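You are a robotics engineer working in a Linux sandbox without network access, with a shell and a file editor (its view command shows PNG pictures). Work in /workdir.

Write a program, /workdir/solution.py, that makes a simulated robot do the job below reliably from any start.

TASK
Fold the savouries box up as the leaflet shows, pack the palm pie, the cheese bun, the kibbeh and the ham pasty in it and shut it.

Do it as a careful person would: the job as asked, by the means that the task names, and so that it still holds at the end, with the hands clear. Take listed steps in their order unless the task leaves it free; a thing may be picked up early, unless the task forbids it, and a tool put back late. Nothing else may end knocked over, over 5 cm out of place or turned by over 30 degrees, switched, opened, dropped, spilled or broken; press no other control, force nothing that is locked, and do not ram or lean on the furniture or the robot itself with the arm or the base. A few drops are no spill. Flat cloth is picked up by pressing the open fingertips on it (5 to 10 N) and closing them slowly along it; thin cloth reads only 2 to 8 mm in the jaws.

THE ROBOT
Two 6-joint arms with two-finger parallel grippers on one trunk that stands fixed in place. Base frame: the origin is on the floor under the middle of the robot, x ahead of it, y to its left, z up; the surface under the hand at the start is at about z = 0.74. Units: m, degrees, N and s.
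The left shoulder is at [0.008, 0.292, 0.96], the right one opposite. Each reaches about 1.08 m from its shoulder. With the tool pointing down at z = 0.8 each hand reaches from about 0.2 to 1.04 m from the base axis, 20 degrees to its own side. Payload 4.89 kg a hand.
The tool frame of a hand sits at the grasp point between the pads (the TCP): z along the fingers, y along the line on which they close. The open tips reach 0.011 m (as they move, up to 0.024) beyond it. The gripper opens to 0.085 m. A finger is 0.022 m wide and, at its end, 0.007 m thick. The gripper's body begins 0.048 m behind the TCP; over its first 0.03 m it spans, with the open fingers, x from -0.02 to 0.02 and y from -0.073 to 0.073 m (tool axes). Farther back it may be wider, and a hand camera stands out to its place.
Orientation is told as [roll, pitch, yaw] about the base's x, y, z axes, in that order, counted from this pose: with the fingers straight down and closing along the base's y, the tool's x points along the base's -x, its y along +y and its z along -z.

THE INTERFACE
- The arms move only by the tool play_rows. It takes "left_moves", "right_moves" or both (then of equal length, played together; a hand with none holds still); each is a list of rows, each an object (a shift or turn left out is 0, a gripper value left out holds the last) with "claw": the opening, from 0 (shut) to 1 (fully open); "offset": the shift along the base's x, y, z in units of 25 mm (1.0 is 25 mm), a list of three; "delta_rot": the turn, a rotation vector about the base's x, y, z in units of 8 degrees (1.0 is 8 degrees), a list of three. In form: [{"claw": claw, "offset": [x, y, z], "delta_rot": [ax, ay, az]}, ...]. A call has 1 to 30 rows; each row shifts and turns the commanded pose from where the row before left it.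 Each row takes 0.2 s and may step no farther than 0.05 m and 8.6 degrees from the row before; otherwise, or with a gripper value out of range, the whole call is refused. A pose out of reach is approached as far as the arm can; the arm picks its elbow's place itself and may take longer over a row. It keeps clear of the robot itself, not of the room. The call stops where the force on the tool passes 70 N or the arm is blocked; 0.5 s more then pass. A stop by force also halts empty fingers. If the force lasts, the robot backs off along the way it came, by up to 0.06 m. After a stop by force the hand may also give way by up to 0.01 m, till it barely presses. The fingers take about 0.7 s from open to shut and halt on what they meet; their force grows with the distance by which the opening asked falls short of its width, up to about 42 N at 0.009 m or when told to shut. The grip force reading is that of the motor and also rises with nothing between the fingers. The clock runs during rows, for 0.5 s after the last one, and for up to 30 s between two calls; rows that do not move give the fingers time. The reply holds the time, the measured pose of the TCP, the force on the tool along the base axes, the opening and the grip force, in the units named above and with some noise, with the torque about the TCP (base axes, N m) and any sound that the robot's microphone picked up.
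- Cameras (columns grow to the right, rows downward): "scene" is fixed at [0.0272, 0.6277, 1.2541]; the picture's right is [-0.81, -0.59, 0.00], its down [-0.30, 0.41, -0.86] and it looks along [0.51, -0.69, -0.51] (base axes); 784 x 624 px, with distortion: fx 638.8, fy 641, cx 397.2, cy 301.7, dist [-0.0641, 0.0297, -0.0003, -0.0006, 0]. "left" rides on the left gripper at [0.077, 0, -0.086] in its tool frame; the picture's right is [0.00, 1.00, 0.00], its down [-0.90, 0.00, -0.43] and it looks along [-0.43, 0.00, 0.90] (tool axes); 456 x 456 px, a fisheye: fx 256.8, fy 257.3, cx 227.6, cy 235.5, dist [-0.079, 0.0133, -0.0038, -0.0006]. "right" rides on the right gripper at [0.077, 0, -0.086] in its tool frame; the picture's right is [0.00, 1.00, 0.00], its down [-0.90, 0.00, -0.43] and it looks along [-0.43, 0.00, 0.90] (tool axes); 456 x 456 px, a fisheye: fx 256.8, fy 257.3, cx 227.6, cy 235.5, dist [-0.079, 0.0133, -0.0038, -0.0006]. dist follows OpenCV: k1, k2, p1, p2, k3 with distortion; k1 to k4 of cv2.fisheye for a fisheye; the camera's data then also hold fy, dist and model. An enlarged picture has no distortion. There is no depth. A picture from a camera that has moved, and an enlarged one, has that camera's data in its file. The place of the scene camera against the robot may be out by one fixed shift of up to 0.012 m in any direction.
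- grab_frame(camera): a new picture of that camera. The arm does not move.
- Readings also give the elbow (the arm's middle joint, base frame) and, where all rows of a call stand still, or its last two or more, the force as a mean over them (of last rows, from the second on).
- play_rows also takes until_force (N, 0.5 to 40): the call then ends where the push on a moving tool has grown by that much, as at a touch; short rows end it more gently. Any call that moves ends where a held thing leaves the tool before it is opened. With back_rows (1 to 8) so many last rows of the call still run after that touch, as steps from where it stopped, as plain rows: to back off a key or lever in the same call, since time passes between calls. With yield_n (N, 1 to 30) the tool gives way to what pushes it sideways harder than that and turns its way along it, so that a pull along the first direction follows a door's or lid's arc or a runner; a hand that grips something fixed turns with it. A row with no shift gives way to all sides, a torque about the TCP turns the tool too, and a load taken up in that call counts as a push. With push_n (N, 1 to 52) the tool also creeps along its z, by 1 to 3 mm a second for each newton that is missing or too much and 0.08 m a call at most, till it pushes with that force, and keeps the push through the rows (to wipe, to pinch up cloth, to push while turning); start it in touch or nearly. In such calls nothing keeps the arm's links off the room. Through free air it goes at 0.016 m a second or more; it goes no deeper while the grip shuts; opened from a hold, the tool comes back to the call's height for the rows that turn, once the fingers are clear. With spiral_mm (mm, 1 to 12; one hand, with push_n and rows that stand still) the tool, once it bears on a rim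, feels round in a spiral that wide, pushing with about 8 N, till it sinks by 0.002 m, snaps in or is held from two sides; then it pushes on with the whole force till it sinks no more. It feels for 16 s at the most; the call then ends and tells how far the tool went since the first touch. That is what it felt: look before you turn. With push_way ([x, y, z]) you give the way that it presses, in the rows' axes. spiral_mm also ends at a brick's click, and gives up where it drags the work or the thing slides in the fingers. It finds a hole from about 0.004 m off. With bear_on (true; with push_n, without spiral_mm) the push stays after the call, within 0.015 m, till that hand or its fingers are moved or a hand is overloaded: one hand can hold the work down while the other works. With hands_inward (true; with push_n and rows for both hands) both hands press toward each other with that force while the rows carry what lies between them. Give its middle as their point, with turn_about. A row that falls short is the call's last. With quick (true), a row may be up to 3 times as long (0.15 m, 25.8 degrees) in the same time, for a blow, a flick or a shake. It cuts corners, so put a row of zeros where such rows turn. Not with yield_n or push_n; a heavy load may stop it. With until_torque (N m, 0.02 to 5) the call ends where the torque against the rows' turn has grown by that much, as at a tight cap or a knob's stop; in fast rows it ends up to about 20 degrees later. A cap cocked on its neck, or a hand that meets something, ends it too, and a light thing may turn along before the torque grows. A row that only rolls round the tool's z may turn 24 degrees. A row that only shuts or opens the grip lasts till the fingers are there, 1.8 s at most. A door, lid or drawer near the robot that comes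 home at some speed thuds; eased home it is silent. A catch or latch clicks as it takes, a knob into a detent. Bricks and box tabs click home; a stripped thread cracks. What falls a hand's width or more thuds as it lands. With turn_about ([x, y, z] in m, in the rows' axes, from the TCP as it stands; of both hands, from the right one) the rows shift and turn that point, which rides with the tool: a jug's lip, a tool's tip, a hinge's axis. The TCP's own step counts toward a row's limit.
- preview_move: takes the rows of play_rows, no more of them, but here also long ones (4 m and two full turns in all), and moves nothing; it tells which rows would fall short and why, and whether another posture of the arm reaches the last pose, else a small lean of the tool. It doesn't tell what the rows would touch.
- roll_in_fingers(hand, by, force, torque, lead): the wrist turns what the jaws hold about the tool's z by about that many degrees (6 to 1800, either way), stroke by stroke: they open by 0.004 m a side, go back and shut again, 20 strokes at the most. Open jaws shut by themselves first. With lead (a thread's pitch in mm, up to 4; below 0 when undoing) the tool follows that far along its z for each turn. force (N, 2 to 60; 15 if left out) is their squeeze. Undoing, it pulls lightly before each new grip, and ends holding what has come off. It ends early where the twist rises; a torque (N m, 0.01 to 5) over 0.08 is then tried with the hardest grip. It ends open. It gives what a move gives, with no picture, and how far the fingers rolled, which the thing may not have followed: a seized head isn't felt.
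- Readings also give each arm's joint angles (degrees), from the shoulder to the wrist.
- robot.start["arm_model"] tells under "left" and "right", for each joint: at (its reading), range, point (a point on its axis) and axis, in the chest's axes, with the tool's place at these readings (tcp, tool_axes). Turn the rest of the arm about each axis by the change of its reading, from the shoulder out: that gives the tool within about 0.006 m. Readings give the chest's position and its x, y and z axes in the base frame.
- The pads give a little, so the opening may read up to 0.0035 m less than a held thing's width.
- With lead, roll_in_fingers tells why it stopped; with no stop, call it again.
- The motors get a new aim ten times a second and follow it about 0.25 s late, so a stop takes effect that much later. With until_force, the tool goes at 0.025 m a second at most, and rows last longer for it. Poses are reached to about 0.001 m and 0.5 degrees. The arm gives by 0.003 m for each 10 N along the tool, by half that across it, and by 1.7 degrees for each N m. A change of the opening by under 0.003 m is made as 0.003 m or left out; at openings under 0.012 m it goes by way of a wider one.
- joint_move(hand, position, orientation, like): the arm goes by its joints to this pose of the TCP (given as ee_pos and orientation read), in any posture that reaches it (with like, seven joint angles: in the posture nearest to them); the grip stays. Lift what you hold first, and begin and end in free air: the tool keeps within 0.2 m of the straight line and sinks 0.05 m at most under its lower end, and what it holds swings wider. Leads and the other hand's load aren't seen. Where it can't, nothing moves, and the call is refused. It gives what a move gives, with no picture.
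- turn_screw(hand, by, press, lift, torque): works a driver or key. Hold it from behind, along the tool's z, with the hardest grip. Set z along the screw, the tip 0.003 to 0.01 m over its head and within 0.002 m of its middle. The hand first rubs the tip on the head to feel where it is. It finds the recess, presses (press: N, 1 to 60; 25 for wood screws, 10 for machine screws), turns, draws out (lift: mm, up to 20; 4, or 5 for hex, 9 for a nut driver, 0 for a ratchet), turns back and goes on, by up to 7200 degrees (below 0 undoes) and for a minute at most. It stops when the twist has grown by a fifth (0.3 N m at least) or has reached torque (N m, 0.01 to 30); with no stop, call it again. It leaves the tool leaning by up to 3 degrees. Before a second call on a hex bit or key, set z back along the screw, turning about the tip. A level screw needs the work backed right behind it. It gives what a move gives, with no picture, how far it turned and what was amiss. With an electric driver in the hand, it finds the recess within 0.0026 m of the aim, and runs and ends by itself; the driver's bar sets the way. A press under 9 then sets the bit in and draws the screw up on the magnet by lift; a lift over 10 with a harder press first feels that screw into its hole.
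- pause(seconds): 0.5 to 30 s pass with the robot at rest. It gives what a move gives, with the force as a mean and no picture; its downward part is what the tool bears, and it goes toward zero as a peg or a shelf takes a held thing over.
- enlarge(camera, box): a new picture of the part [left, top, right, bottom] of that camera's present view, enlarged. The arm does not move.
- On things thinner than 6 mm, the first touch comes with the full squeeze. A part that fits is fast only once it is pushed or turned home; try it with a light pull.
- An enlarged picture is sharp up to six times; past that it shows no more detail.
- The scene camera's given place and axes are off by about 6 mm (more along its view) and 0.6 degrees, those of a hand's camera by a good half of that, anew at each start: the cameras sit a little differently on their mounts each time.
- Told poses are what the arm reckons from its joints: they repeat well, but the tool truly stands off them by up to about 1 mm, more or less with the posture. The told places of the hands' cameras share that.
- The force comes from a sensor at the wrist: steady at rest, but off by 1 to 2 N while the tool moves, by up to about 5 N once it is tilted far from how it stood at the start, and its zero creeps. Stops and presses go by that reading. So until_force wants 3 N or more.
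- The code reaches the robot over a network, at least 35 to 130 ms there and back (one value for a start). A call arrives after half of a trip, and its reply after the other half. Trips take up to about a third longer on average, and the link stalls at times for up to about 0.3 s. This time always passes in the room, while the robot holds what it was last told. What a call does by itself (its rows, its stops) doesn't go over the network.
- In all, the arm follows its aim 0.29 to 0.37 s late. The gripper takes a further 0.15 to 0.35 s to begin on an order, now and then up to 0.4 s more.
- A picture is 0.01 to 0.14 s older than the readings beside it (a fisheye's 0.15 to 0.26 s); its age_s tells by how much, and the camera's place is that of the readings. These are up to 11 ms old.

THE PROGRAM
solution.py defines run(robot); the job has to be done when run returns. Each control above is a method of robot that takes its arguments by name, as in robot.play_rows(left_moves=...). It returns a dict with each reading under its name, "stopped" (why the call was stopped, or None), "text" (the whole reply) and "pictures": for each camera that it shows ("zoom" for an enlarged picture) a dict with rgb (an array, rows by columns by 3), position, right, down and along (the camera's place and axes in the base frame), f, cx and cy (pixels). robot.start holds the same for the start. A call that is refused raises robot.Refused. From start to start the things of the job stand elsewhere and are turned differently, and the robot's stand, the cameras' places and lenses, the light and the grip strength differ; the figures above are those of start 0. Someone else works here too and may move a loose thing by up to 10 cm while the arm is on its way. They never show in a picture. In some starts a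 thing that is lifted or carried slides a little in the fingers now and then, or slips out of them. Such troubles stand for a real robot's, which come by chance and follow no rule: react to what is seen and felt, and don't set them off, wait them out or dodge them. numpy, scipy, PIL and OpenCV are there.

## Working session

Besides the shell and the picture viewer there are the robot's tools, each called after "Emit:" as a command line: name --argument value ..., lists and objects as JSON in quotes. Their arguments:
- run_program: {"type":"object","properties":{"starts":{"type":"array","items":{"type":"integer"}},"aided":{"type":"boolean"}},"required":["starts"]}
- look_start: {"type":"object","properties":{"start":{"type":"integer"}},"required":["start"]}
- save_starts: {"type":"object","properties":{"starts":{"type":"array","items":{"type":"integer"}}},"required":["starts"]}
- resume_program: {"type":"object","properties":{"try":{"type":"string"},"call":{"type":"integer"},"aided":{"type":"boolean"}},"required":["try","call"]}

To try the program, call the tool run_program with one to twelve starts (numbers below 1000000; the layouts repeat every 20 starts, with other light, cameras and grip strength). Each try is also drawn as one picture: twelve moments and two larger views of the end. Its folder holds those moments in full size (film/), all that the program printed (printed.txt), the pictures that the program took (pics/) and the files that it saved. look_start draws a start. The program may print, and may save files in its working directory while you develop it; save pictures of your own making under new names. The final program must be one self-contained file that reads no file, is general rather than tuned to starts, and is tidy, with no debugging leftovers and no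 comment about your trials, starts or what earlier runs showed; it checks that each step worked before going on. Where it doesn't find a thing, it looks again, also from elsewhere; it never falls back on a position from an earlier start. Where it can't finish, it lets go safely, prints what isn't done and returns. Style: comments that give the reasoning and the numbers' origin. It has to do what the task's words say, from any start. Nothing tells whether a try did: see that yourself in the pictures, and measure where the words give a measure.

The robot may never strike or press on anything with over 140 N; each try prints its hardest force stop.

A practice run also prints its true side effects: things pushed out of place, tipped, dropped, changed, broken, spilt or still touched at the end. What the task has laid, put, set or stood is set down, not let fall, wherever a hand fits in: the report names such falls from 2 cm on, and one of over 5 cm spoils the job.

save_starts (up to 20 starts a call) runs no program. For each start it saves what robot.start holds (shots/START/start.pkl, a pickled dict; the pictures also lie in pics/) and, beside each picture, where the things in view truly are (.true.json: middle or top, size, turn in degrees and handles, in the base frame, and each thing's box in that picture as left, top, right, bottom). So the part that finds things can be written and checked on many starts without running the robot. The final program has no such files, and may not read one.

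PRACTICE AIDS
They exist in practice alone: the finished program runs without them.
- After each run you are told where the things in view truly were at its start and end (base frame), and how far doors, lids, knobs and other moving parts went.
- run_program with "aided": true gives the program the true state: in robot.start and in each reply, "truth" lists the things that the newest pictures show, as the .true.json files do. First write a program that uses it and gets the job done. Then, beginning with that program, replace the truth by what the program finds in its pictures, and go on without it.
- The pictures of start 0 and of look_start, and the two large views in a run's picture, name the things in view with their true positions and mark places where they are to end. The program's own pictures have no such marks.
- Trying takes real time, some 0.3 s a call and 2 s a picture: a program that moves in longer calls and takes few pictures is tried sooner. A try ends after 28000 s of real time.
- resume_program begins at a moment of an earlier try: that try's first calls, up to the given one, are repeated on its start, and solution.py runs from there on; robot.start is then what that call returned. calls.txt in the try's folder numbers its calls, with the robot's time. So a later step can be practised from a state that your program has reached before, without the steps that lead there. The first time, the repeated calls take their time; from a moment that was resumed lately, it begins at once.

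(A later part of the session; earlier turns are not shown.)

```bash
cd /workdir && wc -l src/*
```

```text
   40 src/a_head.py
  117 src/b_box.py
  362 src/c_vision.py
  158 src/d_arms.py
  275 src/e_paths.py
  110 src/f_plan.py
  540 src/g_job.py
  151 src/z_trace.py
 1753 total
```

```bash
cd /workdir && cat src/a_head.py src/b_box.py
```

```text
"""Fold the savouries box, pack the four savouries in it and shut it.

Lengths are in mm, angles in degrees and forces in N. Work on the box is given in the box frame:
its origin is on the table under the middle of the base, +y points to the lid and +z up.
"""
import re
from dataclasses import dataclass, field, replace

import cv2
import numpy as np
from scipy.ndimage import maximum_filter1d
from scipy.spatial import ConvexHull
from scipy.spatial.transform import Rotation

X, Y, Z = np.eye(3)
TABLE = 740.0  # height of the table top, from the task
HANDS = ('left', 'right')


class Trouble(Exception):
    """A step did not go as it should."""


def vec(*values):
    return np.array(values, float)


def cs(angle):
    return np.cos(np.radians(angle)), np.sin(np.radians(angle))


def turn(axis, angle):
    """Matrix of a turn about a unit axis."""
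    return Rotation.from_rotvec(axis * np.radians(angle)).as_matrix()


def wrap(angle):
    return (angle + 180) % 360 - 180


# ----------------------------------------------------------------------------------------------
# The box: stiff panels joined by creases. Sizes are measured on pictures of the flat blank.
# ----------------------------------------------------------------------------------------------

CARD = 3.0  # thickness; the creases bend about the middle of it
HALF = 81.6  # from the middle of the base to the crease of each wall
WALL = 53.4  # from that crease to the top of a wall
EAR = 78.4  # y of the creases between the sides and their ears
LID_HALF, LID_START, LID_END = 77.0, 134.8, 288.0


@dataclass
class Panel:
    parent: str
    crease: np.ndarray  # a point on its crease
    out: np.ndarray  # the way it points from there when flat
    outline: np.ndarray


def make_panels():
    def panel(parent, crease, out, outline):
        return Panel(parent, vec(*crease, CARD / 2), out, np.array(outline, float))

    def both(half):
        return half + [(-x, y) for x, y in reversed(half)]

    tab = [(28, -193.5), (28, -196.3), (61.5, -196.3), (61.5, -193.5)]
    panels = {
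        'base': panel('', (0, 0), Y, both([(HALF, -HALF), (HALF, HALF)])),
        'front wall': panel('base', (0, -HALF), -Y, both([(83, -134.6), (83, -HALF)])),
        'wall top': panel('front wall', (0, -134.6), -Y, both([(79.3, -141.5), (79.3, -134.6)])),
        'inner wall': panel('wall top', (0, -141.5), -Y, both(tab + [(76.5, -193.5), (79.3, -141.5)])),
        'back wall': panel('base', (0, HALF), Y, both([(83, HALF), (83, LID_START)])),
        'lid': panel('back wall', (0, LID_START), Y, both([(78.5, LID_START), (78.5, LID_END)])),
        'flap': panel('lid', (0, LID_END), Y, both([(73, LID_END), (61.3, 333.4)])),
    }
    side = [(HALF, -EAR), (135, -EAR), (135, EAR), (HALF, EAR)]
    ear = [(85, EAR), (133.3, EAR), (133.3, 118), (123, 138.7), (85, 138.7)]
    wing = [(77, 140), (94, 146.6), (110.7, 166.5), (123, 190.3), (123, 263.3), (77, 282)]
    for sx in (-1, 1):
        panels['side', sx] = panel('base', (HALF * sx, 0), X * sx, side * vec(sx, 1))
        panels['wing', sx] = panel('lid', (LID_HALF * sx, 0), X * sx, wing * vec(sx, 1))
        for sy in (-1, 1):
            panels['ear', sx, sy] = panel(('side', sx), (0, EAR * sy), Y * sy, ear * vec(sx, sy))
    return panels


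PANELS = make_panels()


def rim(outline, pitch):
    """Evenly spread points along a polygon, with the outward normal at each (both in 3-D)."""
    following = np.roll(outline, -1, 0)
    sense = np.sign(np.sum(outline[:, 0] * following[:, 1] - outline[:, 1] * following[:, 0]))
    points, normals = [], []
    for a, b in zip(outline, following):
        length = np.linalg.norm(b - a)
        count = max(1, round(length / pitch))
        points += [vec(*(a + (b - a) * (i + 0.5) / count), 0) for i in range(count)]
        normals += [vec(b[1] - a[1], a[0] - b[0], 0) * sense / length] * count
    return np.array(points), np.array(normals)


RIMS = {name: rim(panel.outline, 5) for name, panel in PANELS.items()}


@dataclass
class Box:
    """Where the box stands and how far each crease is bent (0 is flat)."""
    x: float
    y: float
    yaw: float
    bend: dict = field(default_factory=dict)

    @property
    def axes(self):
        return turn(Z, self.yaw)

    @property
    def origin(self):
        return vec(self.x, self.y, TABLE)

    def to_world(self, points):
        return self.origin + points @ self.axes.T

    def to_box(self, points):
        return (points - self.origin) @ self.axes

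    def bent(self, bends):
        return replace(self, bend={**self.bend, **bends})

    def frames(self):
        """For each panel, the turn and shift that take its flat shape to where it is now."""
        frames = {'': (self.axes, self.origin)}
        for name, panel in PANELS.items():
            axes, shift = frames[panel.parent]
            # The two creases of the wall top are too close to be told apart: they share one value.
            angle = self.bend.get('wall top' if name == 'inner wall' else name)
            if angle:
                fold = turn(np.cross(panel.out, Z), angle)
                axes, shift = axes @ fold, shift + axes @ (panel.crease - fold @ panel.crease)
            frames[name] = axes, shift
        return frames

    def rims(self, names):
        """Points round both faces of these panels, and for each a point 1 mm further round."""
        frames = self.frames()
        return np.hstack([np.stack([RIMS[name][0] + Z * z, RIMS[name][0] + Z * z + np.cross(Z, RIMS[name][1])])
                          @ frames[name][0].T + frames[name][1] for name in names for z in (0, CARD)])

    def faces(self):
        """Both faces of every panel, as rings of points close enough to follow a lens's curve."""
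        frames = self.frames()
        return [(RIMS[name][0] + Z * z) @ frames[name][0].T + frames[name][1]
                for name in PANELS for z in (0, CARD)]
```

```bash
cd /workdir && cat src/g_job.py
```

```text
# ----------------------------------------------------------------------------------------------
# The job. Each step looks at what is still to do, does it and checks it, so it can be repeated.
# ----------------------------------------------------------------------------------------------

SIDES = (('side', -1), ('side', 1))
LOCKED = dict.fromkeys(['front wall', 'wall top', *SIDES], 90)
RAISED = {'back wall': 41, 'lid': 26}
SHUT = {'back wall': 89, 'lid': 92, 'flap': 88}
OVER_LID = 265  # with the TCP this high the fingertips pass over the raised lid
GRIP_HEIGHT = 7.5  # of the fingertips above a savoury's foot: the knuckles then clear the walls
OVER_WALL, OVER_TRAY = 75, 48  # fingertip heights at which a held savoury passes these


@dataclass
class Step:
    name: str
    do: object
    needs: Needs
    bends: dict = field(default_factory=dict)  # how it leaves the creases that it works on


class Job:
    def __init__(self, robot):
        self.robot, self.arms, self.room = robot, Arms(robot), Room()
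        self.mounts = {camera: np.zeros(6) for camera in MOUNT_ERROR}
        self.box = None
        self.hands = {}  # the hand at each end of the box
        self.firm = set()  # creases that are locked at a right angle
        self.holding = None  # the Hold that is in force
        self.picked = None  # the savoury that was last taken up, and from where
        self.attempt = 0  # how often the present step has failed

    # ---- moving and looking

    def move(self, ways):
        return self.arms.move({self.hands[end]: path for end, path in ways.items()}, self.box)

    def force(self, end):
        return self.arms.force(self.hands[end], self.box)

    def bend(self, *names):
        return sum(self.box.bend.get(name, 0) for name in names)

    def look(self, *cameras):
        self.arms.settle()  # a picture is up to 0.26 s old and the arm 0.37 s late
        return [View(c, self.robot.grab_frame(camera=c)['pictures'][c], self.mounts[c]) for c in cameras]

    def survey(self):
        """Find the blank, correct the three cameras on it, and map what stands round it."""
        views = [View(c, picture, self.mounts[c]) for c, picture in self.robot.start['pictures'].items()]
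        for middle in (vec(480, 150), vec(520, 300), vec(520, 0)):
            bare, card = table_map(views)
            score, *pose = match_shape((card - bare) / np.maximum(card + bare, 1), WORLD.faces(), range(-180, 180, 4))
            found, wide, views = Box(*pose), views, []
            if score > 0.4:
                middle = found.to_world(70 * Y)[:2]
            for swing, ahead, apart, height in ((0, 0, 130, 250), (80, -20, 110, 210), (150, -40, 150, 230)):
                self.arms.move({hand: [Way(above=height),
                                       Way(vec(max(middle[0], 440) + ahead, middle[1] - 40 + side * apart, height),
                                           tool(turn(Z, -side * swing) @ -X), OPEN)]
                                for hand, side in SIDE.items()}, WORLD)
                views += self.look(*HANDS)
            views += self.look('scene')
            fit = fit_box(found, views, calibrate=True, reaches=(12, 8, 4, 2, 2))
            # Every view has to agree: the blank may have been moved between two of them.
            if fit.edges > 900 and max(share_on_bare(fit.box, [view]) for view in views[:-1]) < 0.02:
                self.box, self.hands = fit.box, hands_for(fit.box.yaw)
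                self.room.update(views + wide, self.box)
                if self.room.tray and self.room.leaflet:
                    return
            for mount in self.mounts.values():
                mount[:] = 0
        raise Trouble('the blank, the tray and the leaflet were not all found')

    def see(self, aims=None, likely=True):
        """Bring the model up to date, after trying to leave some creases bent as in `aims`."""
        aims = aims or {}
        for search in (False, True, True):
            if search:
                self.park()
            views = self.look('scene', *HANDS)
            box = self.box.bent(aims) if likely else self.box
            starts = [search_box(box, view) for view in views[1:]] if search else [box]
            for box in starts:
                loose = [name for name, angle in box.bend.items() if angle and name not in self.firm]
                rough = replace(fit_box(box, views, loose, slack=10).box, bend=box.bend)
                fit = fit_box(sweep_creases(rough, aims, views), views, loose)
                if (fit.edges > 100 and max(fit.doubt['x'], fit.doubt['y']) < 1.5
                        and share_on_bare(fit.box, views[1:]) < 0.02):
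                    self.box = fit.box
                    return views
        raise Trouble('the box is not to be made out')

    def hold(self, hold, other):
        """Press the card to the table, while the other hand goes along the waypoints `other`."""
        if self.holding is hold:
            return
        self.let_go()
        self.move({hold.end: [RISE, hold.at(125)], -hold.end: other})
        self.see()
        self.move({hold.end: hold.path()})
        self.holding = hold
        # The arm's give differs with its posture and the way it is pushed, so the press is trimmed.
        for _ in range(2):
            self.move({hold.end: [Way(by=(self.force(hold.end) - Z * hold.press) * (0.3, 0.3, GIVE))]})
        if abs(self.force(hold.end)[2] - hold.press) > 12:
            raise Trouble('the holding hand does not press as it should')
        before = self.box
        self.see()
        if np.linalg.norm(self.box.origin - before.origin) > 8:
            raise Trouble('the box moved under the holding hand')

    def let_go(self):
        if self.holding:
            hand, self.holding = self.hands[self.holding.end], None
            self.arms.move({hand: [Way(WORLD.to_box(self.arms.pose(hand)[0]) + Z * 2, step=8), RISE]}, WORLD)

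    def park(self, away=0):
        self.let_go()
        height = OVER_LID if self.bend('flap') > 20 else 190  # the lid is raised after that
        self.move({end: park(end, away, height) for end in self.hands})

    def back_off(self):
        """Let go of the card and lift both hands clear, from wherever they are."""
        self.holding = None
        self.arms.move({hand: [Way(WORLD.to_box(self.arms.pose(hand)[0]) + Z * 3, step=8,
                                   width=min(OPEN, self.arms.opening(hand) + 12)),
                               Way(rows=4), Way(above=190, step=20), Way(rows=2)] for hand in HANDS}, WORLD)
        self.arms.forget_aims()  # at rest in free air, the hands are where they were sent

    # ---- placing the box

    def margin(self, needs, box=None):
        box = box or self.box
        return needs.margin(self.room, box, vec(box.x, box.y, box.yaw)[None])[0]

    def make_room(self, needs):
        """Slide the box to a better place if the next step would be cramped where it stands."""
        def ease(box):
            return min(self.margin(needs[0], box), 2 * (30 - skew(box.yaw)))

        for _ in range(3):
            if ease(self.box) > 6 or max(map(self.bend, SIDES)) < 45:
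                break
            goal = best_place(self.room, self.box, needs)
            if ease(goal) < ease(self.box) + 5:
                break
            self.slide_to(goal)
        if self.margin(needs[0]) < -8:
            raise Trouble('there is no room to work round the box')

    def slide_to(self, goal):
        def worth(choice):
            sx, end = choice
            needs = Needs({end: [side_grip_way(sx, end, width=70)]})
            return min(self.margin(needs), self.margin(needs, goal), 30) - 3 * end

        ends = (FRONT,) if self.bend('back wall') > 10 else (FRONT, BACK)  # a raised lid bars the back
        sx, end = max(((sx, end) for sx in (-1, 1) for end in ends if self.bend(('side', sx)) >= 45), key=worth)
        self.let_go()
        self.move({end: [RISE, side_grip_way(sx, end, 120, 70)], -end: park(-end, 60)})
        self.see()
        self.move({end: [side_grip_way(sx, end, 70, 70), side_grip_way(sx, end, width=70, step=15),
                         side_grip_way(sx, end, width=20, rows=3), Way(rows=3), side_grip_way(sx, end), Way(rows=5)]})
        if self.arms.squeeze(self.hands[end]) < 5:
            raise Trouble('the fingers did not get hold of the side')
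        rows = int(2 + np.linalg.norm(goal.origin - self.box.origin) / 12 + abs(goal.yaw - self.box.yaw) / 4)
        self.box = replace(goal, bend=self.box.bend)
        self.move({end: [side_grip_way(sx, end, rows=rows), Way(rows=2), Way(width=20), Way(rows=3),
                         Way(width=70), Way(rows=4), Way(above=140, step=20)],
                   -end: [replace(park(-end, 60)[-1], rows=rows)]})
        self.see({('side', sx): self.bend(('side', sx))})

    # ---- folding

    def press_edge(self, end, lever, path, depth):
        """Press the pad on a panel's edge. Gives the lever as felt, mm of squeeze a newton, and z."""
        self.move({end: path, -end: [Way(by=lever.out * 2)]})  # the holder leans against the push
        tip, push = self.arms.tip(self.hands[end], self.box, lever.out), self.force(end) @ lever.out
        beyond = (tip - lever.crease) @ lever.out - lever.length
        if push < 3 or abs(beyond) > 6:
            raise Trouble(f'the edge of {lever.name} is not where it was seen')
        return replace(lever, crease=lever.crease + lever.out * beyond), (beyond + depth) / max(push, 4), tip[2]

    def lift(self, end, lever, top=30):
        """Raise a flat panel by friction on its edge; 14.5 N is about twice what that takes."""
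        lever, give, z = self.press_edge(end, lever, lever.press_edge(8), 8)
        self.move({end: lever.lift(top, give * (14.5 + 3 * self.attempt), z)})
        if self.force(end) @ lever.out < 5:
            raise Trouble(f'{lever.name} slipped off the pad')
        return lever

    def fold(self, hold, lever, peak, least, dwell=0):
        """Bend a panel to `peak` till it stays up by `least` degrees."""
        end = -hold.end
        self.hold(hold, [RISE, lever.hover()])
        for _ in range(4):
            if self.bend(lever.name) >= least:
                return
            if self.bend(lever.name) < 12:
                felt = self.lift(end, lever)
                self.move({end: felt.get_under(30) + felt.push_over(peak) + [Way(rows=dwell + 1)] + felt.let_back(peak),
                           -end: [Way(rows=8), Way(by=-lever.out * 2, rows=8)]})
            else:
                self.move({end: lever.push_again(self.bend(lever.name), peak, 2 * dwell + 5) + lever.let_back(peak)})
            self.see({lever.name: least + 5})
        if self.bend(lever.name) < least - 6:
            raise Trouble(f'{lever.name} does not stay up')

    def fold_ears(self, hold):
        sy = -hold.end
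        self.hold(hold, ear_path(-1, sy)[:2])
        for sx in (-1, 1):
            if self.bend(('ear', sx, sy)) < 65:
                self.move({sy: ear_path(sx, sy, self.bend(('side', sx))) + [tip_at((0, 100 * sy, 130), tool(Y * sy), 50)]})
                self.see({('side', sx): 66, ('ear', sx, sy): 91})
            if self.bend(('ear', sx, sy)) < 65:
                raise Trouble('an ear still stands out')

    def lock_front(self):
        """Raise the front wall, roll the inner wall down over the ears and press its tabs home."""
        self.hold(BACK_HOLD, [Way(above=150), INNER_LEVER.hover()])
        if self.bend('front wall') < 25:
            self.lift(FRONT, INNER_LEVER, 45)
            self.move({FRONT: raise_front_path() + crease_top_path(), BACK: [Way(rows=8), Way(by=Y * 2, rows=8)]})
        elif self.bend('wall top') < 35:
            self.move({FRONT: [FRONT_LEVER.pad(75, 130), FRONT_LEVER.pad(75, 55)] + crease_top_path()})
        self.see({'front wall': 62, 'wall top': 22, **dict.fromkeys(SIDES, 58)})
        if self.bend('front wall') < 25:
            raise Trouble('the front wall did not come up')

        # The inner wall only passes between the sides while they stand upright.
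        for reach in (88, 82):
            low = [side for side in SIDES if self.bend(side) < 66]
            if low:
                self.move({FRONT: [way for _, sx in low for way in nudge_path(sx, reach)]})
                self.see(dict.fromkeys(low, 71))
        self.let_go()
        self.move({BACK: brace_path()[:2], FRONT: roll_path()[:2]})
        self.see()
        self.move({BACK: brace_path()})
        if self.force(BACK)[2] < 4:
            raise Trouble('the fingers missed the back ears')
        self.move({FRONT: roll_path()})
        if not 6 < self.arms.opening(self.hands[FRONT]) < 12:  # wall, ear and inner wall make 9
            raise Trouble('the inner wall did not roll down')

        # Only the pinch keeps the tabs over their slots, so it stays, and pushes down as well.
        heard = self.move({BACK: seat_path(), FRONT: [Way(rows=20), Way(by=-Z * 6, rows=6)]})
        for z in (45, 41, 38):
            if heard.count('click') < 2 and self.force(BACK)[2] < 55:
                heard += self.move({BACK: [seat_way(z, step=3), Way()], FRONT: [Way(by=-Z * 2)]})
        self.move({FRONT: [Way(width=12, by=Z * 6, rows=4), Way(rows=3)], BACK: [seat_way(45, step=3)]})
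        self.move({BACK: [seat_way(72, step=10), seat_way(78, -58, -10), tip_at((-50, 70, 105), tool(-X), 0)]})
        self.move({FRONT: [Way(width=30, rows=3), Way(width=70, rows=3), Way(by=Z * 90, step=20)] + park(FRONT),
                   BACK: park(BACK)})
        self.see(LOCKED)
        if self.bend('front wall') < 82 or self.bend('wall top') < 75:
            raise Trouble('the tabs of the inner wall did not catch')
        self.firm = {'front wall', 'wall top', *SIDES, ('ear', -1, FRONT), ('ear', 1, FRONT)}
        self.box = self.box.bent(dict.fromkeys(self.firm, 89.5))

    def raise_lid(self):
        """Lift the lid's far edge to break both its creases, then stand the back wall up."""
        self.hold(BASE_HOLD, lid_edge_path()[:2])
        if self.bend('back wall', 'lid') < 15:
            _, give, z = self.press_edge(BACK, LID_LEVER, lid_edge_path(), 5)
            arc = [lid_way(a, give * (8 + 3 * self.attempt), z)
                   for a in (*np.arange(1, 20, 1.5), *range(22, 50, 3), *range(53, 79, 5))]  # past 78 the hands meet
            self.move({BACK: arc + [Way(rows=3)] + [lid_way(a) for a in range(70, 24, -9)]
                       + [Way(by=Y * 30), Way(by=Z * 100)]})
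            self.see({'back wall': 14, 'lid': 15})
        if self.bend('back wall', 'lid') < 15:
            raise Trouble('the lid did not come up')
        self.move({BACK: back_wall_path()})
        self.park()
        self.see(RAISED)
        if self.bend('back wall', 'lid') < 50:
            raise Trouble('the lid does not stay up')

    def shut(self):
        """Fold the lid down with the wings inside the sides, tucking the flap behind the front."""
        for food in self.missing():
            self.pack(food)
        self.park()
        self.move({FRONT: [front_way(-100, 110, 30)]})
        self.see()
        # The front hand stands as a stop, or the back hand would only push the box away.
        self.move({FRONT: [front_way(-92, 45, 30), front_way(-83.5, 42, 30, step=4)], BACK: straddle_path()})
        for lid in (58, 66):
            self.move({BACK: [straddle_way(lid, rows=4), Way()]})
            if self.force(BACK)[2] > 15:
                raise Trouble('a wing caught on a side')
        self.move({FRONT: [front_way(-110, 45, 30, step=8), front_way(-112, 85, 0), front_way(-104, 85, 0), Way(),
                           front_way(-85, 68, 0, step=5), front_way(-70, 60, 0, step=4), front_way(-70, 53, 0, step=4)]})
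        self.move({BACK: [straddle_way(72, rows=4), straddle_way(77, rows=4), Way(rows=3), straddle_way(77, 5, rows=2)]})
        self.move({FRONT: [front_way(-70, 59, 0, step=4), front_way(-82, 62, 5, step=4), front_way(-90, 110, 10, step=15)]})
        self.move({BACK: [straddle_way(86, 5, rows=4), Way()]})
        self.move({FRONT: [front_way(-45, 90, 10), front_way(-45, 61, 10, step=4), Way()]})
        self.move({BACK: [Way(by=vec(0, 10, 5), step=5), Way(by=vec(0, 60, 90))]})
        self.move({FRONT: [front_way(-45, 58, 10, step=3), Way(rows=4)], BACK: park(BACK)})
        if self.force(FRONT)[2] > 15:
            raise Trouble('something keeps the lid from going down')
        self.move({FRONT: [Way(by=Z * 16, step=4)] + park(FRONT)})
        self.arms.settle(3)  # a lid that is not caught takes a moment to spring up
        self.see(SHUT)
        if self.bend('back wall', 'lid') < 170:
            raise Trouble('the lid does not stay shut')

    # ---- packing

    @property
    def packer(self):
        return 'right' if self.room.tray.y < self.box.y else 'left'

    def slot(self, food):
        """A thing's place in the box, mirrored so that the hand's camera points to the robot."""
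        x, y, yaw = food.slot
        if cs(self.box.yaw)[0] < 0:
            x, yaw = -x, 180 - yaw
        return Box(*self.box.to_world(vec(x, y, 0))[:2], self.box.yaw + yaw)

    def foot(self, place):
        """Height of what a thing at this place lies on: the tray, the base of the box or the table."""
        if max(abs(self.room.tray.to_box(place.origin))) < Room.TRAY[0]:
            return 4
        return CARD if max(abs(self.box.to_box(place.origin))) < HALF else 0

    def freedom(self, ways, frame, things):
        """The mm that the packing hand has to spare along these waypoints."""
        spare, things = [], frame.to_box(things)
        for way in ways:
            stretch, twist = arm_posture(self.packer, frame.to_world(way.place), frame.axes @ way.axes)
            over_tray = frame.to_world(hand_corners(way)) + Z * 50  # so only the leaflet counts
            spare += [hand_gap(things, way), self.room.clearance(over_tray).min(),
                      stretch - 160, 165 - abs(twist)]
        return min(spare)

    def find(self, food):
        """Look for a savoury over the tray, then over the box, then on either side of the box."""
        tray, box = self.room.tray.origin, self.box.origin
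        for middle, height in ((tray, 150), (box, 200), ((tray + box) / 2, OVER_LID),
                               (box - X * 130, OVER_LID), (box + X * 130, OVER_LID)):
            ways = [Way(WORLD.to_box(middle) + vec(15, 0, z), tool(-X), OPEN) for z in (OVER_LID, height)]
            self.arms.move({self.packer: [Way(above=OVER_LID), *ways]}, WORLD)
            view, = self.look(self.packer)
            place = find_food(view, food, CARD, self.room)
            if place:
                return place, view
        raise Trouble(f'the {food.name} is not to be seen')

    def grip_frame(self, food, place, view):
        """Turn the frame of a savoury so that its -x is the best side for the hand's camera."""
        mask, level = colour_mask(view, *[other.colour for other in FOODS]), CELLS + Z * 17
        taken = np.uint8(view.at(mask, view.project(level)) > 0.5)
        others = level[cv2.morphologyEx(taken, cv2.MORPH_OPEN, np.ones((3, 3))) > 0]
        own = vec(food.length, food.width) / 2 + 6
        others = others[np.sum((place.to_box(others)[:, :2] / own) ** 2, 1) > 1]
        things = np.vstack([others, upright_points(self.box)])
        ways = [tip_at(Z * z, tool(-X), food.width + 12) for z in (12, 50, 100)]

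        def worth(frame):
            swing = abs(wrap(frame.yaw - self.slot(food).yaw))
            return min(self.freedom(ways, frame, things), 14) - 0.02 * swing

        turns = range(0, 360, 15 if food.round else 180)
        return max((replace(place, yaw=place.yaw + angle) for angle in turns), key=worth)

    def close_gently(self, food):
        """Close in small steps till the grip holds, with much less than the 7 N that dent."""
        width = food.touch
        for _ in range(12):
            # The gripper makes no change under 3 mm, so each step starts from a little wider.
            self.arms.move({self.packer: [Way(width=width + 3.5), Way(rows=2),
                                          Way(width=width), Way()]}, WORLD)
            self.arms.settle()  # a running motor reads high
            squeeze = self.arms.squeeze(self.packer)
            if 1.3 <= squeeze <= 5:
                return
            width += 0.6 if squeeze > 5 else -0.6  # the firmest takes 4.7 N a millimetre
        raise Trouble(f'the fingers did not meet the {food.name}')

    def pick(self, food):
        hand, wide = self.packer, food.width + 12
        place, view = self.find(food)
        for _ in range(4):
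            # The last look is from just above it, so that nothing has time to change.
            frame = self.grip_frame(food, place, view)
            ways = [tip_at(Z * z, tool(-X), wide) for z in (self.arms.tip(hand, frame)[2], 60)]
            self.arms.move({hand: ways}, frame)
            view, = self.look(hand)
            place = find_food(view, food, self.foot(frame), self.room)
            if not place:
                place, view = self.find(food)
            elif np.linalg.norm(place.origin - frame.origin) < 6:
                break
        else:
            raise Trouble(f'the {food.name} does not stay in view')
        twist = 0 if food.round else wrap(2 * (place.yaw - frame.yaw)) / 2
        frame = replace(place, yaw=frame.yaw + twist)
        low = self.foot(frame) + GRIP_HEIGHT
        self.arms.move({hand: [tip_at(Z * 45, tool(-X), wide),
                               tip_at(Z * low, tool(-X), wide, step=9)]}, frame)
        self.close_gently(food)
        self.arms.loaded, self.picked = hand, (food, frame)

    def route(self, food, start, goal):
        """Waypoints that carry a savoury low, round the lid if need be, and up over the wall."""
        def through(*corners):
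            corners = [self.box.to_box(start.origin), *corners, self.box.to_box(goal.origin)]
            points = np.vstack([np.linspace(a, b, 2 + int(np.linalg.norm(b - a) / 18))
                                for a, b in zip(corners, corners[1:])])
            heights = np.interp(abs(points).max(1), (130, 170), (OVER_WALL, OVER_TRAY))
            yaws = start.yaw - self.box.yaw + np.linspace(0, wrap(goal.yaw - start.yaw), len(points))
            return [tip_at(point + Z * z, tool(turn(Z, yaw) @ -X), food.touch, step=18)
                    for point, z, yaw in zip(points, heights, yaws)]

        routes, things = [through()], upright_points(self.box)
        for x in (-190, 190):
            routes += [through(vec(x, -30, 0)), through(vec(x, 320, 0), vec(x, -30, 0))]
        return max(routes, key=lambda ways: min(self.freedom(ways, self.box, things), 15) - len(ways) / 9)

    def set_down(self, food, place, slid=0):
        """Lower the held savoury till its foot touches, open the fingers a little and rise."""
        ways = [tip_at(Z * z - X * slid, tool(-X), food.touch, step=step) for z, step in (
            (OVER_WALL, 18), (25, 12), (self.foot(place) + GRIP_HEIGHT - 1.5, 5))]
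        self.arms.move({self.packer: ways}, place)
        self.arms.loaded = None
        self.arms.move({self.packer: [Way(width=food.width + 5), Way(rows=4), Way(by=Z * 36, step=9),
                                      Way(above=140)]}, WORLD)

    def pack(self, food):
        hand = self.packer
        if not self.arms.loaded:
            self.park(130)
            self.pick(food)
            self.arms.move({hand: self.route(*self.picked, self.slot(food))}, self.box)
        view = self.see()[1 + HANDS.index(hand)]
        tip, (_, axes) = self.arms.tip(hand, WORLD), self.arms.pose(hand)
        held = find_food(view, food, tip[2] - GRIP_HEIGHT, self.room)
        slid = (WORLD.to_world(tip) - held.origin)[:2] if held else vec(99, 99)
        if np.linalg.norm(slid) > 18:
            if self.arms.squeeze(hand) < 0.6:
                self.arms.loaded = None
                raise Trouble(f'the {food.name} slipped out')
            slid[:] = 0
        self.set_down(food, self.slot(food), slid @ axes[:2, 0])
        place = find_food(self.see()[1 + HANDS.index(hand)], food, CARD, self.room)
        # The slots are 9 mm apart, but after some tries anywhere in the box will do.
        if not place or np.linalg.norm(place.origin - self.slot(food).origin) > 9 + 8 * self.attempt:
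            raise Trouble(f'the {food.name} does not lie in its place')

    def missing(self):
        """The savouries that are not seen in the box."""
        self.park()
        view = self.see()[1 + HANDS.index(self.hands[FRONT])]
        if self.bend('back wall', 'lid') > 100:  # the lid hides them
            return []
        places = {food: find_food(view, food, CARD, self.room) for food in FOODS}
        return [food for food, place in places.items()
                if not place or max(abs(self.box.to_box(place.origin))) > HALF]

    # ---- the whole

    def steps(self):
        def folding(name, hold, lever, peak, least, dwell=0, borne_to=HALF):
            return Step(name, lambda: self.fold(hold, lever, peak, least, dwell),
                        Needs({hold.end: hold.path(), -hold.end: lever.outline(peak)}, borne_to),
                        {lever.name: least + 5})

        def side(sx, end):
            # Past 145 degrees the ears bear on the base and get bent backward.
            return folding('fold up a side', SIDE_HOLDS[-end], side_lever(sx, end), 156, 60)

        def ears(hold):
            return Step('turn in two ears', lambda: self.fold_ears(hold),
                        Needs({hold.end: hold.path(), -hold.end: ear_path(-1, -hold.end) + ear_path(1, -hold.end)}),
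                        dict.fromkeys([*SIDES, ('ear', -1, -hold.end), ('ear', 1, -hold.end)], 90))

        # The first side has to be folded where the blank lies, so it is the one with most room.
        sx, end = max(((sx, end) for sx in (-1, 1) for end in (FRONT, BACK)),
                      key=lambda choice: min(self.margin(side(*choice).needs), 20) + 4 * choice[1])
        front = Needs({BACK: BACK_HOLD.path() + brace_path() + seat_path(),
                       FRONT: INNER_LEVER.press_edge(8) + raise_front_path() + nudge_path(-1) + nudge_path(1) + roll_path()})
        lid = Needs({FRONT: BASE_HOLD.path(), BACK: lid_edge_path() + back_wall_path()})
        shut = Needs({FRONT: [front_way(-110, 45, 30), front_way(-70, 53, 0), *park(FRONT, 130)],
                      BACK: straddle_path() + [straddle_way(86)]})
        # Wings and flap are creased while the lid still lies flat and can be held down. The wings
        # must stay past upright to enter the sides. The flap must stay well short of it: its
        # spring against the inner wall is what keeps the lid shut.
        return [side(sx, end), side(-sx, BACK), ears(SIDE_HOLDS[FRONT]), ears(BACK_HOLD),
                Step('lock the front wall', self.lock_front, front, LOCKED),
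                *[folding('crease a wing', LID_HOLD, wing_lever(sx), 176, 96, 12, 260) for sx in (-1, 1)],
                folding('crease the flap', LID_HOLD, FLAP_LEVER, 100, 36, 0, 280),
                Step('raise the lid', self.raise_lid, lid, RAISED),
                *[Step(f'pack the {food.name}', lambda food=food: self.pack(food), shut) for food in FOODS],
                Step('shut the lid', self.shut, shut, SHUT)]

    def work(self, steps):
        """Do the steps in order, taking each off the list when it is done."""
        while steps:
            for self.attempt in range(4):
                try:
                    if self.attempt:
                        self.back_off()
                        self.park()
                        self.see(steps[0].bends, likely=False)
                    self.make_room([step.needs for step in steps])
                    steps[0].do()
                    break
                except Trouble as trouble:
                    print(f'{steps[0].name}: {trouble}')
            else:
                return
            steps.pop(0)

    def give_up(self):
        """Put back what is in the hand and leave the hands clear."""
        try:
            if self.arms.loaded:
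                self.set_down(*self.picked)
            self.back_off()
        except Trouble as trouble:
            print(f'The hands may not be clear: {trouble}')


def run(robot):
    job = Job(robot)
    try:
        job.survey()
    except Trouble as trouble:
        print(f'Nothing is done: {trouble}')
        return
    steps = job.steps()
    job.work(steps)
    if steps:
        job.give_up()
        print('Not done: ' + ', '.join(step.name for step in steps))
    else:
        print('The box is folded, packed and shut.')
```

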